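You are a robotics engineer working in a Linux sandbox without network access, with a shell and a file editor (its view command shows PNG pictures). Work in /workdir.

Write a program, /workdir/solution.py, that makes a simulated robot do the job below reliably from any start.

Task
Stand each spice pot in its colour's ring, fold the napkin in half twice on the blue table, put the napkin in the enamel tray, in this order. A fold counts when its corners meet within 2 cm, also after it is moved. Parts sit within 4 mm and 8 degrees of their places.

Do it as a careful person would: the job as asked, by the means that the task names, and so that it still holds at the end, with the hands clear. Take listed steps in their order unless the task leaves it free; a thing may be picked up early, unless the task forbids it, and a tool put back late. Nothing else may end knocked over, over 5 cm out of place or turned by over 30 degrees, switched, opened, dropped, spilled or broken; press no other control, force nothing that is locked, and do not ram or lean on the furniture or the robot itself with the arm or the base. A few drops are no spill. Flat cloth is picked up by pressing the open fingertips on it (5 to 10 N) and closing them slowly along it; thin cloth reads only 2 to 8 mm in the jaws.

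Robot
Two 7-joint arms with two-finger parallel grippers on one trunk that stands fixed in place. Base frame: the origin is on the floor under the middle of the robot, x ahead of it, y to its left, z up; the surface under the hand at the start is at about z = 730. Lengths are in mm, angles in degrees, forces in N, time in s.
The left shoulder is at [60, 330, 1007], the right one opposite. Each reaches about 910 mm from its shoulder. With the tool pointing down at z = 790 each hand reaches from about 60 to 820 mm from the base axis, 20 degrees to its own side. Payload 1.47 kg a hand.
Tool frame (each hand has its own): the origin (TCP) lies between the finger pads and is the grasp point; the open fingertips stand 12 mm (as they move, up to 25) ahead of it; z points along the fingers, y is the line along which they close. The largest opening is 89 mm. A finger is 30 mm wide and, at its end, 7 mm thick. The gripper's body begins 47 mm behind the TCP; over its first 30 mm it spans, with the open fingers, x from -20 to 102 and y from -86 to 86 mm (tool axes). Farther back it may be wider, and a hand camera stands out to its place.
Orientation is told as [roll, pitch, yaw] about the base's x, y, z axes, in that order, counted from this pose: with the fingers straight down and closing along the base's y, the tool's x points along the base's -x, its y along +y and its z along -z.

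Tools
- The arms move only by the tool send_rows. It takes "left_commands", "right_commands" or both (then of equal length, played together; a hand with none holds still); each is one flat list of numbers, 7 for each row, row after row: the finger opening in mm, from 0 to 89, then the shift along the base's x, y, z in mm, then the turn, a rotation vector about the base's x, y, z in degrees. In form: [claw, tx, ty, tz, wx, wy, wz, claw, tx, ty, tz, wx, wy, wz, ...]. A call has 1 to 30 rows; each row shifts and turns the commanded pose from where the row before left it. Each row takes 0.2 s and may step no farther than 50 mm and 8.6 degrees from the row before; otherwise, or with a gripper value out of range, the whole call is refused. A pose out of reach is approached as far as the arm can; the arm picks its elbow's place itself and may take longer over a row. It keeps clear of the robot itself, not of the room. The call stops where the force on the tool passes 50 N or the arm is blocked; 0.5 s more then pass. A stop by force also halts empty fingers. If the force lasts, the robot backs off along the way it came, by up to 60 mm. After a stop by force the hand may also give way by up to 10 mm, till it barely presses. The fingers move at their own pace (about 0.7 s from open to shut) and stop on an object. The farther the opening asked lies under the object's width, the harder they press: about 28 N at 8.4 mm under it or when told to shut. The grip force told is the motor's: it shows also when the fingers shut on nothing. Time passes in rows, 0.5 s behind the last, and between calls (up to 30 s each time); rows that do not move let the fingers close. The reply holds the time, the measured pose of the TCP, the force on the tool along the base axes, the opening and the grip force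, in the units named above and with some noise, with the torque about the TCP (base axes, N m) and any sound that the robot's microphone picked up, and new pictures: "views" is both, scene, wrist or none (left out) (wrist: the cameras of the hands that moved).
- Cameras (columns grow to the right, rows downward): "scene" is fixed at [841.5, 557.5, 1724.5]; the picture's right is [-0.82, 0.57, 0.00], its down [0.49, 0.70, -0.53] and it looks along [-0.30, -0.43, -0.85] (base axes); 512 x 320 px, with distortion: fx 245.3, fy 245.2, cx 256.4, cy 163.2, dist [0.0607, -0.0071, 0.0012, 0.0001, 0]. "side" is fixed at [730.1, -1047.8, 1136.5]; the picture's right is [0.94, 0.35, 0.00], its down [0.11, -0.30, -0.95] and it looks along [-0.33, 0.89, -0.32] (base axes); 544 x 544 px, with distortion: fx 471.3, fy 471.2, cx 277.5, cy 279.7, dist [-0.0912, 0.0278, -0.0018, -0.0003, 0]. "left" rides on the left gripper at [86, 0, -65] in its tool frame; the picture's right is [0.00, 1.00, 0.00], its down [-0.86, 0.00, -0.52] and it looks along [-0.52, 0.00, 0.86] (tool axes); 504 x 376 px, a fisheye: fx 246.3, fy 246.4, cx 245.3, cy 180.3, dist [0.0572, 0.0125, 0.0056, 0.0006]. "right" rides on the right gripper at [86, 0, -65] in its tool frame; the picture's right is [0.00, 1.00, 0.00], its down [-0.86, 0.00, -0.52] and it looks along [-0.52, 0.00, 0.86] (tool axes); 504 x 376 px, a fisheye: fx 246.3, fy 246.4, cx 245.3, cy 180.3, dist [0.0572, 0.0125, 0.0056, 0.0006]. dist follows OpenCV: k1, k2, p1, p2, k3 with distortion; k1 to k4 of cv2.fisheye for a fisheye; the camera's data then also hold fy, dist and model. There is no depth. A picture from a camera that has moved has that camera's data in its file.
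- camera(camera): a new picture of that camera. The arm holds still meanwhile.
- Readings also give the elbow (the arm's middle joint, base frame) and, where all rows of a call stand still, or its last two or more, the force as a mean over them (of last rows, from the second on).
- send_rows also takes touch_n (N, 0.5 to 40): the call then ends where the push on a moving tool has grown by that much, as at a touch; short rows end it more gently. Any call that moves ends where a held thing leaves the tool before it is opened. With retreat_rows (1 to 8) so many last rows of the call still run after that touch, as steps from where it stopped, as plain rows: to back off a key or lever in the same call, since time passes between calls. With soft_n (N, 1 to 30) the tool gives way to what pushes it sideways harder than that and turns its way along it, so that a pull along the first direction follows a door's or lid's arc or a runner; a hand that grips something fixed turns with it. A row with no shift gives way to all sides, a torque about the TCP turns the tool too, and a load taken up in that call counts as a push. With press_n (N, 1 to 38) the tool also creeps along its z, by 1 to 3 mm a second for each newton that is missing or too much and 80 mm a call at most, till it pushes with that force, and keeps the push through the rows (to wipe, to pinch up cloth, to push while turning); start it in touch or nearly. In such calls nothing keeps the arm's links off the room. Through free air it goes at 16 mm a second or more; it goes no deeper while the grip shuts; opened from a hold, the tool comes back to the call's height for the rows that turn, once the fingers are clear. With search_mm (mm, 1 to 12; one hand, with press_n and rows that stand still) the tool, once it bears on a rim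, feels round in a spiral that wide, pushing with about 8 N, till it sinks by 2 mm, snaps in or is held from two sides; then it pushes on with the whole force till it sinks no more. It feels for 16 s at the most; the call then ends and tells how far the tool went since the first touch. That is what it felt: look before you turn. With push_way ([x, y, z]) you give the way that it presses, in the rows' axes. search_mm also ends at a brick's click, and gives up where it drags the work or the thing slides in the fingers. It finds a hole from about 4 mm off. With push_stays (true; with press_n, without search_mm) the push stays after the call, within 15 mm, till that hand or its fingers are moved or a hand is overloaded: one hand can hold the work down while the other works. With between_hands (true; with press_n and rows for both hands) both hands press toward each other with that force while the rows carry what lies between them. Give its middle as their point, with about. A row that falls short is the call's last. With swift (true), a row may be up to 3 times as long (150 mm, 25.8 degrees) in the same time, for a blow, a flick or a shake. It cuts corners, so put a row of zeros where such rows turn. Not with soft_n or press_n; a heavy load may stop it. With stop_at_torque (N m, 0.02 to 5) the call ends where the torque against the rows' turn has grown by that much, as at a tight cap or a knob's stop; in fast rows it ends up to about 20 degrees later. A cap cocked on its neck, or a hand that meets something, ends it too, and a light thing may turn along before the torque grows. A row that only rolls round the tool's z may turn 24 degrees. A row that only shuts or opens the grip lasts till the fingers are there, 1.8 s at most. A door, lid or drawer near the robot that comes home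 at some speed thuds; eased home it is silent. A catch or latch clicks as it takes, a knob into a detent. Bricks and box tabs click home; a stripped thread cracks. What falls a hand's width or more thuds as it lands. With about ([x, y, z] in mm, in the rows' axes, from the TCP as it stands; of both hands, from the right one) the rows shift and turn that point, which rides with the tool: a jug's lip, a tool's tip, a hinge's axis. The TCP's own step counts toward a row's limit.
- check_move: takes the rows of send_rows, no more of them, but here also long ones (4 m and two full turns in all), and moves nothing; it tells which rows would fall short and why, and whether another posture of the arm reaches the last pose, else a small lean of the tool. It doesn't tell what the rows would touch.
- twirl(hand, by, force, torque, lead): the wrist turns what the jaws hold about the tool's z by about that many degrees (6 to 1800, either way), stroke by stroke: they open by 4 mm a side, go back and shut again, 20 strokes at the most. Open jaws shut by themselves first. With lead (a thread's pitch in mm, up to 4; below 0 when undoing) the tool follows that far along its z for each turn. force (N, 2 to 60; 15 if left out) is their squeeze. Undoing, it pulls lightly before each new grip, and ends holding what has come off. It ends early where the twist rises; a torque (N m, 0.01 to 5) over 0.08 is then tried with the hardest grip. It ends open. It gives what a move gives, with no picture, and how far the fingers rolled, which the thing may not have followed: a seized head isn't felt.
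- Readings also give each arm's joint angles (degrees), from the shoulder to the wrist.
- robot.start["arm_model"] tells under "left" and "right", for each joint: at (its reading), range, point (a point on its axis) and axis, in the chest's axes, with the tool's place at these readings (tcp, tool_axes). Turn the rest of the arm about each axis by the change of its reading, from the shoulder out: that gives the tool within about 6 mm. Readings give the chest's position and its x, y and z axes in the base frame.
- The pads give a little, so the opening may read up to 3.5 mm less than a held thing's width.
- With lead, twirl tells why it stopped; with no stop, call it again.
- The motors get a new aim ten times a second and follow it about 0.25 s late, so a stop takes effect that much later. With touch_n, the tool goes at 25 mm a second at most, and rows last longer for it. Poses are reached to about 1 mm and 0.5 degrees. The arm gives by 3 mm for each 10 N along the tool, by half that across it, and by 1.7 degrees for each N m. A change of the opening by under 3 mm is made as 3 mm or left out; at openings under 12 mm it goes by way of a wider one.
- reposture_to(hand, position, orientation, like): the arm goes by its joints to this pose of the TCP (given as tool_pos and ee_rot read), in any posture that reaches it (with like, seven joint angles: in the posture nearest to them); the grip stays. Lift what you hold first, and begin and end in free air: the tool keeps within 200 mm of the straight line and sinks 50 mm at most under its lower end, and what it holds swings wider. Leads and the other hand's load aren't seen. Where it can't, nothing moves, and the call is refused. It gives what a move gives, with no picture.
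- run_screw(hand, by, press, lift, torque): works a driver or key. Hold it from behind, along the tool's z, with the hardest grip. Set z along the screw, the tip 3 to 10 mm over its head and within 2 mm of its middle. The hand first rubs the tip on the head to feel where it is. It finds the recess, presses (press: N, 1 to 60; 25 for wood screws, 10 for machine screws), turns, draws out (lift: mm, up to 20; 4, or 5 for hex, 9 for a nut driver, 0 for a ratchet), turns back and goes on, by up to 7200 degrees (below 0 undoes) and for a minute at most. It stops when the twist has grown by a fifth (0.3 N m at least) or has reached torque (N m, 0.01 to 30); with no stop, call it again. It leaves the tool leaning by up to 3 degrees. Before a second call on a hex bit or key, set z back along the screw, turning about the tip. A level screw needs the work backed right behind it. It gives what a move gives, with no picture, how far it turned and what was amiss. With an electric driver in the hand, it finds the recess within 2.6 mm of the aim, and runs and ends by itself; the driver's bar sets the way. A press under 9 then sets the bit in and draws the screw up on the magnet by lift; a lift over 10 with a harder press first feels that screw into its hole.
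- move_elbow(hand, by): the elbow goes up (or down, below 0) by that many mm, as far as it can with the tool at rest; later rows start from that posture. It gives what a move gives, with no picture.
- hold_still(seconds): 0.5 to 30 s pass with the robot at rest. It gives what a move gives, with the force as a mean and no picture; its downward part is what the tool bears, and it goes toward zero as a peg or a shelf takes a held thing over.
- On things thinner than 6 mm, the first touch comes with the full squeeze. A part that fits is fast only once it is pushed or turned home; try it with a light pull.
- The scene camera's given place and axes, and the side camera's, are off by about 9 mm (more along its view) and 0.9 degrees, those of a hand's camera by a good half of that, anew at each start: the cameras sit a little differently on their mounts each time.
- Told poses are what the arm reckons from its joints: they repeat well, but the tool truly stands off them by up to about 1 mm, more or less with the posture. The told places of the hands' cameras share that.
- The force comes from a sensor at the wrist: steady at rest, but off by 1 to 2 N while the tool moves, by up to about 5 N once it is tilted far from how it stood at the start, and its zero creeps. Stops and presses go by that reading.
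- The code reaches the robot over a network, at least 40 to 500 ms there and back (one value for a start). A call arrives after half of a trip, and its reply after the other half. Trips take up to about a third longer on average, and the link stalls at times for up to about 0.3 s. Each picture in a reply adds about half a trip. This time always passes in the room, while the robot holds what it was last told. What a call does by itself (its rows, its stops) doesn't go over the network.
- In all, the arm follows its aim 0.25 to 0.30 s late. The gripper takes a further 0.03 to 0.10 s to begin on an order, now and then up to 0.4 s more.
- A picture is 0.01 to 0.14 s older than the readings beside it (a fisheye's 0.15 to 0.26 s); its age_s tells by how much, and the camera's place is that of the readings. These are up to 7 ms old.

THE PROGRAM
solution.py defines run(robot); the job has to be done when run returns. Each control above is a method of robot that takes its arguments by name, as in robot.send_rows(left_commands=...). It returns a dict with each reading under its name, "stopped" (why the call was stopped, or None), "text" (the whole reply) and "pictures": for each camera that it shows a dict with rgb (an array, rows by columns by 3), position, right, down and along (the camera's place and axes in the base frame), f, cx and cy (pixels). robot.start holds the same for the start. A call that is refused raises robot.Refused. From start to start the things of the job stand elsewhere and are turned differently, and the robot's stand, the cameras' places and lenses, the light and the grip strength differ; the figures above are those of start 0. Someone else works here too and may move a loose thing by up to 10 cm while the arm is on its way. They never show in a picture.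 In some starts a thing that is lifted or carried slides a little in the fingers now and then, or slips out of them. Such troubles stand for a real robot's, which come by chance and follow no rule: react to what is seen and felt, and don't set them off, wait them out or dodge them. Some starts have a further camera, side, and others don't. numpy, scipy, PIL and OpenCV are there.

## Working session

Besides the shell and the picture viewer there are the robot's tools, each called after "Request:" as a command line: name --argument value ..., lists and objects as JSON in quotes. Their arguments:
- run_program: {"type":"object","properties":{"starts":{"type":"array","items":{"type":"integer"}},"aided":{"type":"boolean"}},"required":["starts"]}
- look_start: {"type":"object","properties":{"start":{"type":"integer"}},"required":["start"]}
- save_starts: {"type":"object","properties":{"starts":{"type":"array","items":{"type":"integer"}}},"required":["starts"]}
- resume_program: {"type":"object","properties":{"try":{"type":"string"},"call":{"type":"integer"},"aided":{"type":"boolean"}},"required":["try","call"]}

Start 0 reads:
t: 0.0
left_tool_pos: [442.0, 135.0, 999.4]
left_ee_rot: [0.0, 0.1, -0.1]
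left_contact_force: [0.0, 0.0, 0.0]
left_wrist_torque: [0.0, 0.0, 0.0]
left_finger_gap: 88.9
left_gripper_force: 0.1
left_joint angles: [40.2, -9.1, -12.4, 121.1, -2.1, 67.8, -151.3]
left_elbow: [70.8, 336.0, 1303.9]
right_tool_pos: [410.3, -214.0, 1064.8]
right_ee_rot: [0.0, 0.0, 0.0]
right_contact_force: [0.0, 0.0, 0.0]
right_wrist_torque: [0.0, 0.0, 0.0]
right_finger_gap: 88.9
right_gripper_force: 0.0
right_joint angles: [78.8, -34.1, -45.3, 120.9, -23.6, 85.1, -138.9]
right_elbow: [70.9, -469.2, 1269.9]
chest position: [-0.1, 0.1, 1007.0]
chest axes: [[1.0, 0.0, 0.0], [0.0, 1.0, 0.0], [0.0, 0.0, 1.0]]
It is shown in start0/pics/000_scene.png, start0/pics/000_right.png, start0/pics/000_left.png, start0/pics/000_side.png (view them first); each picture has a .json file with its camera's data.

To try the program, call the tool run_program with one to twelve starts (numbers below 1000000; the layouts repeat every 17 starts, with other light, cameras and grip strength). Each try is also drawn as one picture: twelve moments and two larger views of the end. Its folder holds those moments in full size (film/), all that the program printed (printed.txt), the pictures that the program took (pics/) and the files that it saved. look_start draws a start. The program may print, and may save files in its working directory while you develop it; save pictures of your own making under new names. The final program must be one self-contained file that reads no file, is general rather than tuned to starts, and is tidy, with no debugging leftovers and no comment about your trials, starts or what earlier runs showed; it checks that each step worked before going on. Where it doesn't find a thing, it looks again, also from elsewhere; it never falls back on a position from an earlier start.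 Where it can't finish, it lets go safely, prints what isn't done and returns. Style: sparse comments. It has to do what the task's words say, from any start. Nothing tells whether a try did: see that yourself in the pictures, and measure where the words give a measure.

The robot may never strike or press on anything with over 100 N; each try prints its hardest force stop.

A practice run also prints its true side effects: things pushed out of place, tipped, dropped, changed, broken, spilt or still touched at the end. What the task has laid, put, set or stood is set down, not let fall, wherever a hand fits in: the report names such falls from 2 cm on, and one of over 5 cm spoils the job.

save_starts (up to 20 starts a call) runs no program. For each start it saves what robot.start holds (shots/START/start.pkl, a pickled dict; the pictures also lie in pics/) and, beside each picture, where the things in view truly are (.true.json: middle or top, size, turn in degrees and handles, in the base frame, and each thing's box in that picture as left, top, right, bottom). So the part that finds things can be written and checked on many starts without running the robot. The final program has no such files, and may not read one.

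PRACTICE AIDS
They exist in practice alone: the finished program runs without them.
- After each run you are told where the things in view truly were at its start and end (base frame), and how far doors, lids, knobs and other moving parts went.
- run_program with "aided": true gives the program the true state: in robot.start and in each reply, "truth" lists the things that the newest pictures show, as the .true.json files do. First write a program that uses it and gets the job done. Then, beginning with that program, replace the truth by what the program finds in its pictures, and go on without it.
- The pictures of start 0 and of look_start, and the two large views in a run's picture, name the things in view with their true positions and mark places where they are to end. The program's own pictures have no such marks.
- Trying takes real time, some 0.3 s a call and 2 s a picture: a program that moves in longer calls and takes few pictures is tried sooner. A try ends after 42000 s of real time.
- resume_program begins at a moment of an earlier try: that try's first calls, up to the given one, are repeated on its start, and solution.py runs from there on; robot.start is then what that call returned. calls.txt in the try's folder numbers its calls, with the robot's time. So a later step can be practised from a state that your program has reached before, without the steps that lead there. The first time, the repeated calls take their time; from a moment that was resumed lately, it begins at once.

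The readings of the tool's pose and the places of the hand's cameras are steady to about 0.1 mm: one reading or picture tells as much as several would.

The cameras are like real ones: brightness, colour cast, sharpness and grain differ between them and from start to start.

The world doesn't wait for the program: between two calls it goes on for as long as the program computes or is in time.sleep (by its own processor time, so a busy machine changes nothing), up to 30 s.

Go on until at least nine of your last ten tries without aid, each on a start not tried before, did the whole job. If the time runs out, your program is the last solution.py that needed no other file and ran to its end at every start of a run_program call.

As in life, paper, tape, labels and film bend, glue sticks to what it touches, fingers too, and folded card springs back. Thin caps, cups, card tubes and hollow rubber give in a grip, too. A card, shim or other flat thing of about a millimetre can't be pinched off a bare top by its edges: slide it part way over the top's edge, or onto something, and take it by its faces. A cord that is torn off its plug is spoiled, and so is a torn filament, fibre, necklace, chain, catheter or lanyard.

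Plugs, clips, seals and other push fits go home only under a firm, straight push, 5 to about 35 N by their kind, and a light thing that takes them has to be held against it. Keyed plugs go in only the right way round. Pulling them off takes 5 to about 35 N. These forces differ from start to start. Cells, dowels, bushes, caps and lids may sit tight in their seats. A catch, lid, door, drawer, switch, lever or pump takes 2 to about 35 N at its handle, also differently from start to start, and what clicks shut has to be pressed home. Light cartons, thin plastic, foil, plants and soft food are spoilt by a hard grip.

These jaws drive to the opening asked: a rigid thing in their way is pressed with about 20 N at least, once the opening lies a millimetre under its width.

```bash
cd /workdir; ls -laR . | head -50; for f in start0/pics/*.json; do echo $f; cat $f; echo; done; nproc; free -g; python3 -c "import numpy, scipy, cv2, PIL; print(numpy.__version__, scipy.__version__, cv2.__version__, PIL.__version__)"; python3 --version
```

```text
.:
total 16
drwxr-xr-x  4 agent agent 4096 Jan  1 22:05 .
drwxr-xr-x 22 root  root  4096 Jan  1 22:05 ..
drwxr-xr-x  2 agent agent 4096 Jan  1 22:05 pics
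drwxr-xr-x  3 agent agent 4096 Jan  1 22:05 start0

./pics:
total 8
drwxr-xr-x 2 agent agent 4096 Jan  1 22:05 .
drwxr-xr-x 4 agent agent 4096 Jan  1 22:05 ..

./start0:
total 12
drwxr-xr-x 3 agent agent 4096 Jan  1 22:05 .
drwxr-xr-x 4 agent agent 4096 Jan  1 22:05 ..
drwxr-xr-x 2 agent agent 4096 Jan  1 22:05 pics

./start0/pics:
total 1172
drwxr-xr-x 2 agent agent   4096 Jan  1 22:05 .
drwxr-xr-x 3 agent agent   4096 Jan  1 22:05 ..
-rw-r--r-- 1 agent agent    270 Jan  1  1970 000_left.json
-rw-r--r-- 1 agent agent 229170 Jan  1  1970 000_left.png
-rw-r--r-- 1 agent agent    269 Jan  1  1970 000_right.json
-rw-r--r-- 1 agent agent 310173 Jan  1  1970 000_right.png
-rw-r--r-- 1 agent agent    271 Jan  1  1970 000_scene.json
-rw-r--r-- 1 agent agent 244924 Jan  1  1970 000_scene.png
-rw-r--r-- 1 agent agent    277 Jan  1  1970 000_side.json
-rw-r--r-- 1 agent agent 388318 Jan  1  1970 000_side.png
start0/pics/000_left.json
{"position": [356.0, 134.2, 1063.7], "right": [0.0018, 1.0, -0.0003], "down": [0.8568, -0.0013, 0.5158], "along": [0.5158, -0.0012, -0.8568], "f": 246.3, "cx": 245.3, "cy": 180.3, "fy": 246.4, "dist": [0.0572, 0.0125, 0.0056, 0.0006], "model": "fisheye", "age_s": 0.184}
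start0/pics/000_right.json
{"position": [323.3, -213.7, 1130.3], "right": [0.0009, 1.0, -0.0009], "down": [0.856, -0.0003, 0.5171], "along": [0.5171, -0.0012, -0.856], "f": 246.3, "cx": 245.3, "cy": 180.3, "fy": 246.4, "dist": [0.0572, 0.0125, 0.0056, 0.0006], "model": "fisheye", "age_s": 0.229}
start0/pics/000_scene.json
{"position": [841.5, 557.5, 1724.5], "right": [-0.8182, 0.5749, 0.0], "down": [0.4891, 0.696, -0.5257], "along": [-0.3023, -0.4301, -0.8507], "f": 245.3, "cx": 256.4, "cy": 163.2, "fy": 245.2, "dist": [0.0607, -0.0071, 0.0012, 0.0001, 0], "model": "radial", "age_s": 0.1}
start0/pics/000_side.json
{"position": [730.1, -1047.8, 1136.5], "right": [0.9379, 0.3468, 0.0], "down": [0.1103, -0.2983, -0.9481], "along": [-0.3288, 0.8892, -0.3181], "f": 471.3, "cx": 277.5, "cy": 279.7, "fy": 471.2, "dist": [-0.0912, 0.0278, -0.0018, -0.0003, 0], "model": "radial", "age_s": 0.054}
2
               total        used        free      shared  buff/cache   available
Mem:               3           0           3           0           0           3
Swap:              0           0           0
2.3.5 1.16.1 4.12.0 12.3.0
Python 3.13.15
```

View /workdir/start0/pics/000_scene.png

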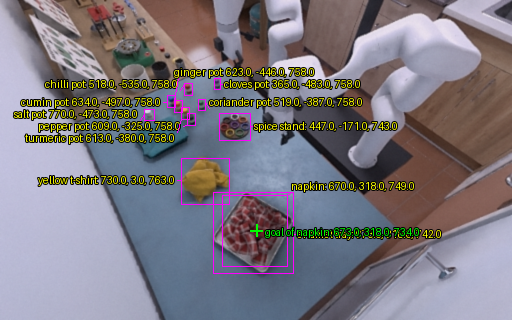

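View /workdir/start0/pics/000_right.png

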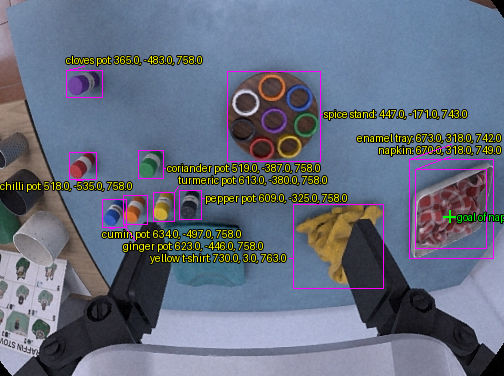

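View /workdir/start0/pics/000_left.png

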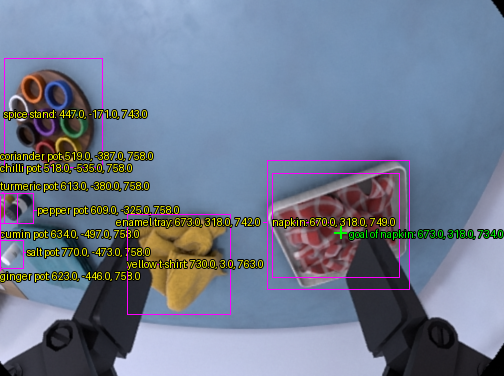

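View /workdir/start0/pics/000_side.png

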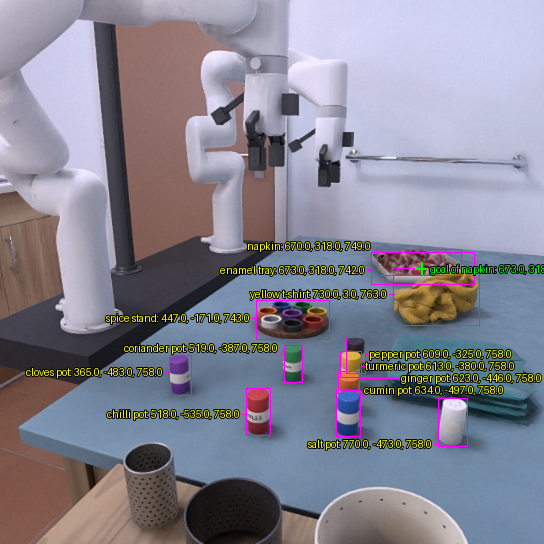

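Request:
save_starts --starts '[0,1,2,3,4,5,6,7,8,9,10,11,12,13,14,15,16]'

```text
shots/0: start.pkl, pics/000_scene.true.json, pics/000_right.true.json, pics/000_left.true.json, pics/000_side.true.json
shots/1: start.pkl, pics/000_scene.true.json, pics/000_right.true.json, pics/000_left.true.json, pics/000_side.true.json
shots/2: start.pkl, pics/000_scene.true.json, pics/000_right.true.json, pics/000_left.true.json, pics/000_side.true.json
shots/3: start.pkl, pics/000_scene.true.json, pics/000_right.true.json, pics/000_left.true.json, pics/000_side.true.json
shots/4: start.pkl, pics/000_scene.true.json, pics/000_right.true.json, pics/000_left.true.json, pics/000_side.true.json
shots/5: start.pkl, pics/000_scene.true.json, pics/000_right.true.json, pics/000_left.true.json, pics/000_side.true.json
shots/6: start.pkl, pics/000_scene.true.json, pics/000_right.true.json, pics/000_left.true.json, pics/000_side.true.json
shots/7: start.pkl, pics/000_scene.true.json, pics/000_right.true.json, pics/000_left.true.json, pics/000_side.true.json
shots/8: start.pkl, pics/000_scene.true.json, pics/000_right.true.json, pics/000_left.true.json, pics/000_side.true.json
shots/9: start.pkl, pics/000_scene.true.json, pics/000_right.true.json, pics/000_left.true.json, pics/000_side.true.json
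shots/10: start.pkl, pics/000_scene.true.json, pics/000_right.true.json, pics/000_left.true.json, pics/000_side.true.json
shots/11: start.pkl, pics/000_scene.true.json, pics/000_right.true.json, pics/000_left.true.json, pics/000_side.true.json
shots/12: start.pkl, pics/000_scene.true.json, pics/000_right.true.json, pics/000_left.true.json, pics/000_side.true.json
shots/13: start.pkl, pics/000_scene.true.json, pics/000_right.true.json, pics/000_left.true.json, pics/000_side.true.json
shots/14: start.pkl, pics/000_scene.true.json, pics/000_right.true.json, pics/000_left.true.json, pics/000_side.true.json
shots/15: start.pkl, pics/000_scene.true.json, pics/000_right.true.json, pics/000_left.true.json, pics/000_side.true.json
shots/16: start.pkl, pics/000_scene.true.json, pics/000_right.true.json, pics/000_left.true.json, pics/000_side.true.json
```

```bash
cd /workdir; ls shots/0 shots/0/pics; python3 -c "
import pickle
d=pickle.load(open('shots/0/start.pkl','rb'))
for k,v in d.items():
    if k=='pictures':
        for c,p in v.items(): print(c,{a:(b.shape if a=='rgb' else b) for a,b in p.items()})
    else: print(k,repr(v)[:3000])
"; cat shots/0/pics/000_scene.true.json
```

```text
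shots/0:
pics
start.pkl

shots/0/pics:
000_left.json
000_left.png
000_left.true.json
000_right.json
000_right.png
000_right.true.json
000_scene.json
000_scene.png
000_scene.true.json
000_side.json
000_side.png
000_side.true.json
stopped None
text 't: 0.0\nleft_tool_pos: [442.0, 135.0, 999.4]\nleft_ee_rot: [0.0, 0.1, -0.1]\nleft_contact_force: [0.0, 0.0, 0.0]\nleft_wrist_torque: [0.0, 0.0, 0.0]\nleft_finger_gap: 88.9\nleft_gripper_force: 0.1\nleft_joint angles: [40.2, -9.1, -12.4, 121.1, -2.1, 67.8, -151.3]\nleft_elbow: [70.8, 336.0, 1303.9]\nright_tool_pos: [410.3, -214.0, 1064.8]\nright_ee_rot: [0.0, 0.0, 0.0]\nright_contact_force: [0.0, 0.0, 0.0]\nright_wrist_torque: [0.0, 0.0, 0.0]\nright_finger_gap: 88.9\nright_gripper_force: 0.0\nright_joint angles: [78.8, -34.1, -45.3, 120.9, -23.6, 85.1, -138.9]\nright_elbow: [70.9, -469.2, 1269.9]\nchest position: [-0.1, 0.1, 1007.0]\nchest axes: [[1.0, 0.0, 0.0], [0.0, 1.0, 0.0], [0.0, 0.0, 1.0]]'
t 0.0
left_tool_pos [442.0, 135.0, 999.4]
left_ee_rot [0.0, 0.1, -0.1]
left_contact_force [0.0, 0.0, 0.0]
left_wrist_torque [0.0, 0.0, 0.0]
left_finger_gap 88.9
left_gripper_force 0.1
left_joint angles [40.2, -9.1, -12.4, 121.1, -2.1, 67.8, -151.3]
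left_elbow [70.8, 336.0, 1303.9]
right_tool_pos [410.3, -214.0, 1064.8]
right_ee_rot [0.0, 0.0, 0.0]
right_contact_force [0.0, 0.0, 0.0]
right_wrist_torque [0.0, 0.0, 0.0]
right_finger_gap 88.9
right_gripper_force 0.0
right_joint angles [78.8, -34.1, -45.3, 120.9, -23.6, 85.1, -138.9]
right_elbow [70.9, -469.2, 1269.9]
chest position [-0.1, 0.1, 1007.0]
chest axes [[1.0, 0.0, 0.0], [0.0, 1.0, 0.0], [0.0, 0.0, 1.0]]
scene {'position': array([ 841.5,  557.5, 1724.5]), 'right': array([-0.8182,  0.5749,  0.    ]), 'down': array([ 0.4891,  0.696 , -0.5257]), 'along': array([-0.3023, -0.4301, -0.8507]), 'f': 245.3, 'cx': 256.4, 'cy': 163.2, 'fy': 245.2, 'dist': array([ 0.0607, -0.0071,  0.0012,  0.0001,  0.    ]), 'model': 'radial', 'age_s': 0.1, 'rgb': (320, 512, 3)}
right {'position': array([ 323.3, -213.7, 1130.3]), 'right': array([ 9.e-04,  1.e+00, -9.e-04]), 'down': array([ 8.560e-01, -3.000e-04,  5.171e-01]), 'along': array([ 0.5171, -0.0012, -0.856 ]), 'f': 246.3, 'cx': 245.3, 'cy': 180.3, 'fy': 246.4, 'dist': array([0.0572, 0.0125, 0.0056, 0.0006]), 'model': 'fisheye', 'age_s': 0.229, 'rgb': (376, 504, 3)}
left {'position': array([ 356. ,  134.2, 1063.7]), 'right': array([ 1.8e-03,  1.0e+00, -3.0e-04]), 'down': array([ 0.8568, -0.0013,  0.5158]), 'along': array([ 0.5158, -0.0012, -0.8568]), 'f': 246.3, 'cx': 245.3, 'cy': 180.3, 'fy': 246.4, 'dist': array([0.0572, 0.0125, 0.0056, 0.0006]), 'model': 'fisheye', 'age_s': 0.184, 'rgb': (376, 504, 3)}
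side {'position': array([  730.1, -1047.8,  1136.5]), 'right': array([0.9379, 0.3468, 0.    ]), 'down': array([ 0.1103, -0.2983, -0.9481]), 'along': array([-0.3288,  0.8892, -0.3181]), 'f': 471.3, 'cx': 277.5, 'cy': 279.7, 'fy': 471.2, 'dist': array([-0.0912,  0.0278, -0.0018, -0.0003,  0.    ]), 'model': 'radial', 'age_s': 0.054, 'rgb': (544, 544, 3)}
arm_model {'left': {'at': [40.21, -9.09, -12.37, 121.14, -2.08, 67.8, -151.31], 'range': [[-175.0, 175.0], [-116.0, 118.0], [-175.0, 175.0], [-3.0, 181.0], [-175.0, 175.0], [-95.0, 178.0], [-175.0, 175.0]], 'point': [[60.0, 330.0, 0.0], [60.0, 330.0, 0.0], [24.7, 359.9, 289.3], [70.6, 335.8, 297.4], [375.5, 171.5, 239.4], [375.5, 171.5, 239.4], [442.0, 134.9, 142.3]], 'axis': [[0.0, 0.0, -1.0], [0.6456, 0.7637, 0.0], [0.1206, -0.1019, -0.9875], [0.469, 0.8825, -0.0338], [-0.8112, 0.4456, 0.3787], [0.4814, 0.8765, -0.0002], [0.0009, -0.0003, 1.0]], 'slides': [False, False, False, False, False, False, False], 'tcp': [441.9, 135.0, -7.5], 'tool_axes': [[-1.0, 0.0016, 0.0009], [0.0016, 1.0, 0.0003], [-0.0009, 0.0003, -1.0]]}, 'right': {'at': [78.79, -34.13, -45.29, 120.87, -23.63, 85.06, -138.94], 'range': [[-175.0, 175.0], [-116.0, 118.0], [-175.0, 175.0], [-3.0, 181.0], [-175.0, 175.0], [-95.0, 178.0], [-175.0, 175.0]], 'point': [[60.0, -330.0, 0.0], [60.0, -330.0, 0.0], [28.0, -491.3, 242.5], [70.6, -468.5, 263.3], [352.9, -263.9, 304.6], [352.9, -263.9, 304.6], [410.3, -214.0, 207.6]], 'axis': [[0.0, 0.0, 1.0], [-0.9809, 0.1945, 0.0], [-0.1091, -0.5504, 0.8277], [-0.5757, 0.7138, 0.3987], [0.7515, 0.6541, -0.0859], [-0.6566, 0.7543, -0.0007], [0.0007, -0.0003, -1.0]], 'slides': [False, False, False, False, False, False, False], 'tcp': [410.4, -214.1, 57.8], 'tool_axes': [[-1.0, 0.0004, -0.0007], [0.0004, 1.0, -0.0003], [0.0007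, -0.0003, -1.0]]}}
{"time_s": 0.0, "things": [{"name": "spice stand", "centre": [447.0, -171.0, 743.0], "size": [154.0, 154.0, 26.0], "yaw": -123.0, "tilt": 0, "foot_top_z": [730.0, 756.0], "box": [219, 113, 250, 140]}, {"name": "salt pot", "centre": [770.0, -473.0, 758.0], "size": [30.0, 30.0, 56.0], "yaw": 158.0, "tilt": 0, "foot_top_z": [730.0, 786.0], "box": [144, 109, 154, 120]}, {"name": "pepper pot", "centre": [609.0, -325.0, 758.0], "size": [30.0, 30.0, 56.0], "yaw": -73.0, "tilt": 0, "foot_top_z": [730.0, 786.0], "box": [187, 113, 195, 125]}, {"name": "chilli pot", "centre": [518.0, -535.0, 758.0], "size": [30.0, 30.0, 56.0], "yaw": -17.0, "tilt": 0, "foot_top_z": [730.0, 786.0], "box": [184, 83, 192, 95]}, {"name": "turmeric pot", "centre": [613.0, -380.0, 758.0], "size": [30.0, 30.0, 56.0], "yaw": -84.0, "tilt": 0, "foot_top_z": [730.0, 786.0], "box": [181, 107, 189, 119]}, {"name": "coriander pot", "centre": [519.0, -387.0, 758.0], "size": [30.0, 30.0, 56.0], "yaw": -47.0, "tilt": 0, "foot_top_z": [730.0, 786.0], "box": [198, 99, 205, 110]}, {"name": "cumin pot", "centre": [634.0, -497.0, 758.0], "size": [30.0, 30.0, 56.0], "yaw": -143.0, "tilt": 0, "foot_top_z": [730.0, 786.0], "box": [167, 95, 175, 107]}, {"name": "ginger pot", "centre": [623.0, -446.0, 758.0], "size": [30.0, 30.0, 56.0], "yaw": 89.0, "tilt": 0, "foot_top_z": [730.0, 786.0], "box": [174, 100, 182, 112]}, {"name": "cloves pot", "centre": [365.0, -483.0, 758.0], "size": [30.0, 30.0, 56.0], "yaw": 134.0, "tilt": 0, "foot_top_z": [730.0, 786.0], "box": [214, 78, 220, 89]}, {"name": "napkin", "centre": [670.0, 318.0, 749.0], "corners": [[717.0, 450.0, 735.0], [543.0, 362.0, 744.0], [618.0, 172.0, 735.0], [789.0, 268.0, 735.0]], "top_z": 786.0, "own_corners": [[560.0, 372.0, 735.0], [618.0, 172.0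, 735.0], [775.0, 237.0, 735.0], [717.0, 450.0, 735.0]], "lies_open": 0.39, "box": [222, 195, 287, 266]}, {"name": "blue table", "top": [640.0, -5.0, 730.0], "size": [1280.0, 860.0], "yaw": -90.0}, {"name": "linen tray", "top": [673.0, 318.0, 734.0], "size": [230.0, 230.0], "yaw": -67.0}, {"name": "yellow t-shirt", "centre": [730.0, 3.0, 763.0], "corners": [[789.0, 97.0, 734.0], [631.0, 68.0, 741.0], [694.0, -109.0, 742.0], [809.0, -14.0, 800.0]], "top_z": 834.0, "own_corners": [[677.0, -76.0, 732.0], [657.0, 99.0, 735.0], [725.0, 70.0, 731.0], [733.0, -19.0, 731.0]], "lies_open": 0.18, "neck": [747.0, 67.0, 732.0], "box": [181, 158, 229, 204]}, {"name": "enamel tray", "centre": [673.0, 318.0, 742.0], "size": [236.0, 236.0, 24.0], "yaw": -67.0, "tilt": 0, "foot_top_z": [730.0, 754.0], "box": [213, 192, 293, 273]}]}
```

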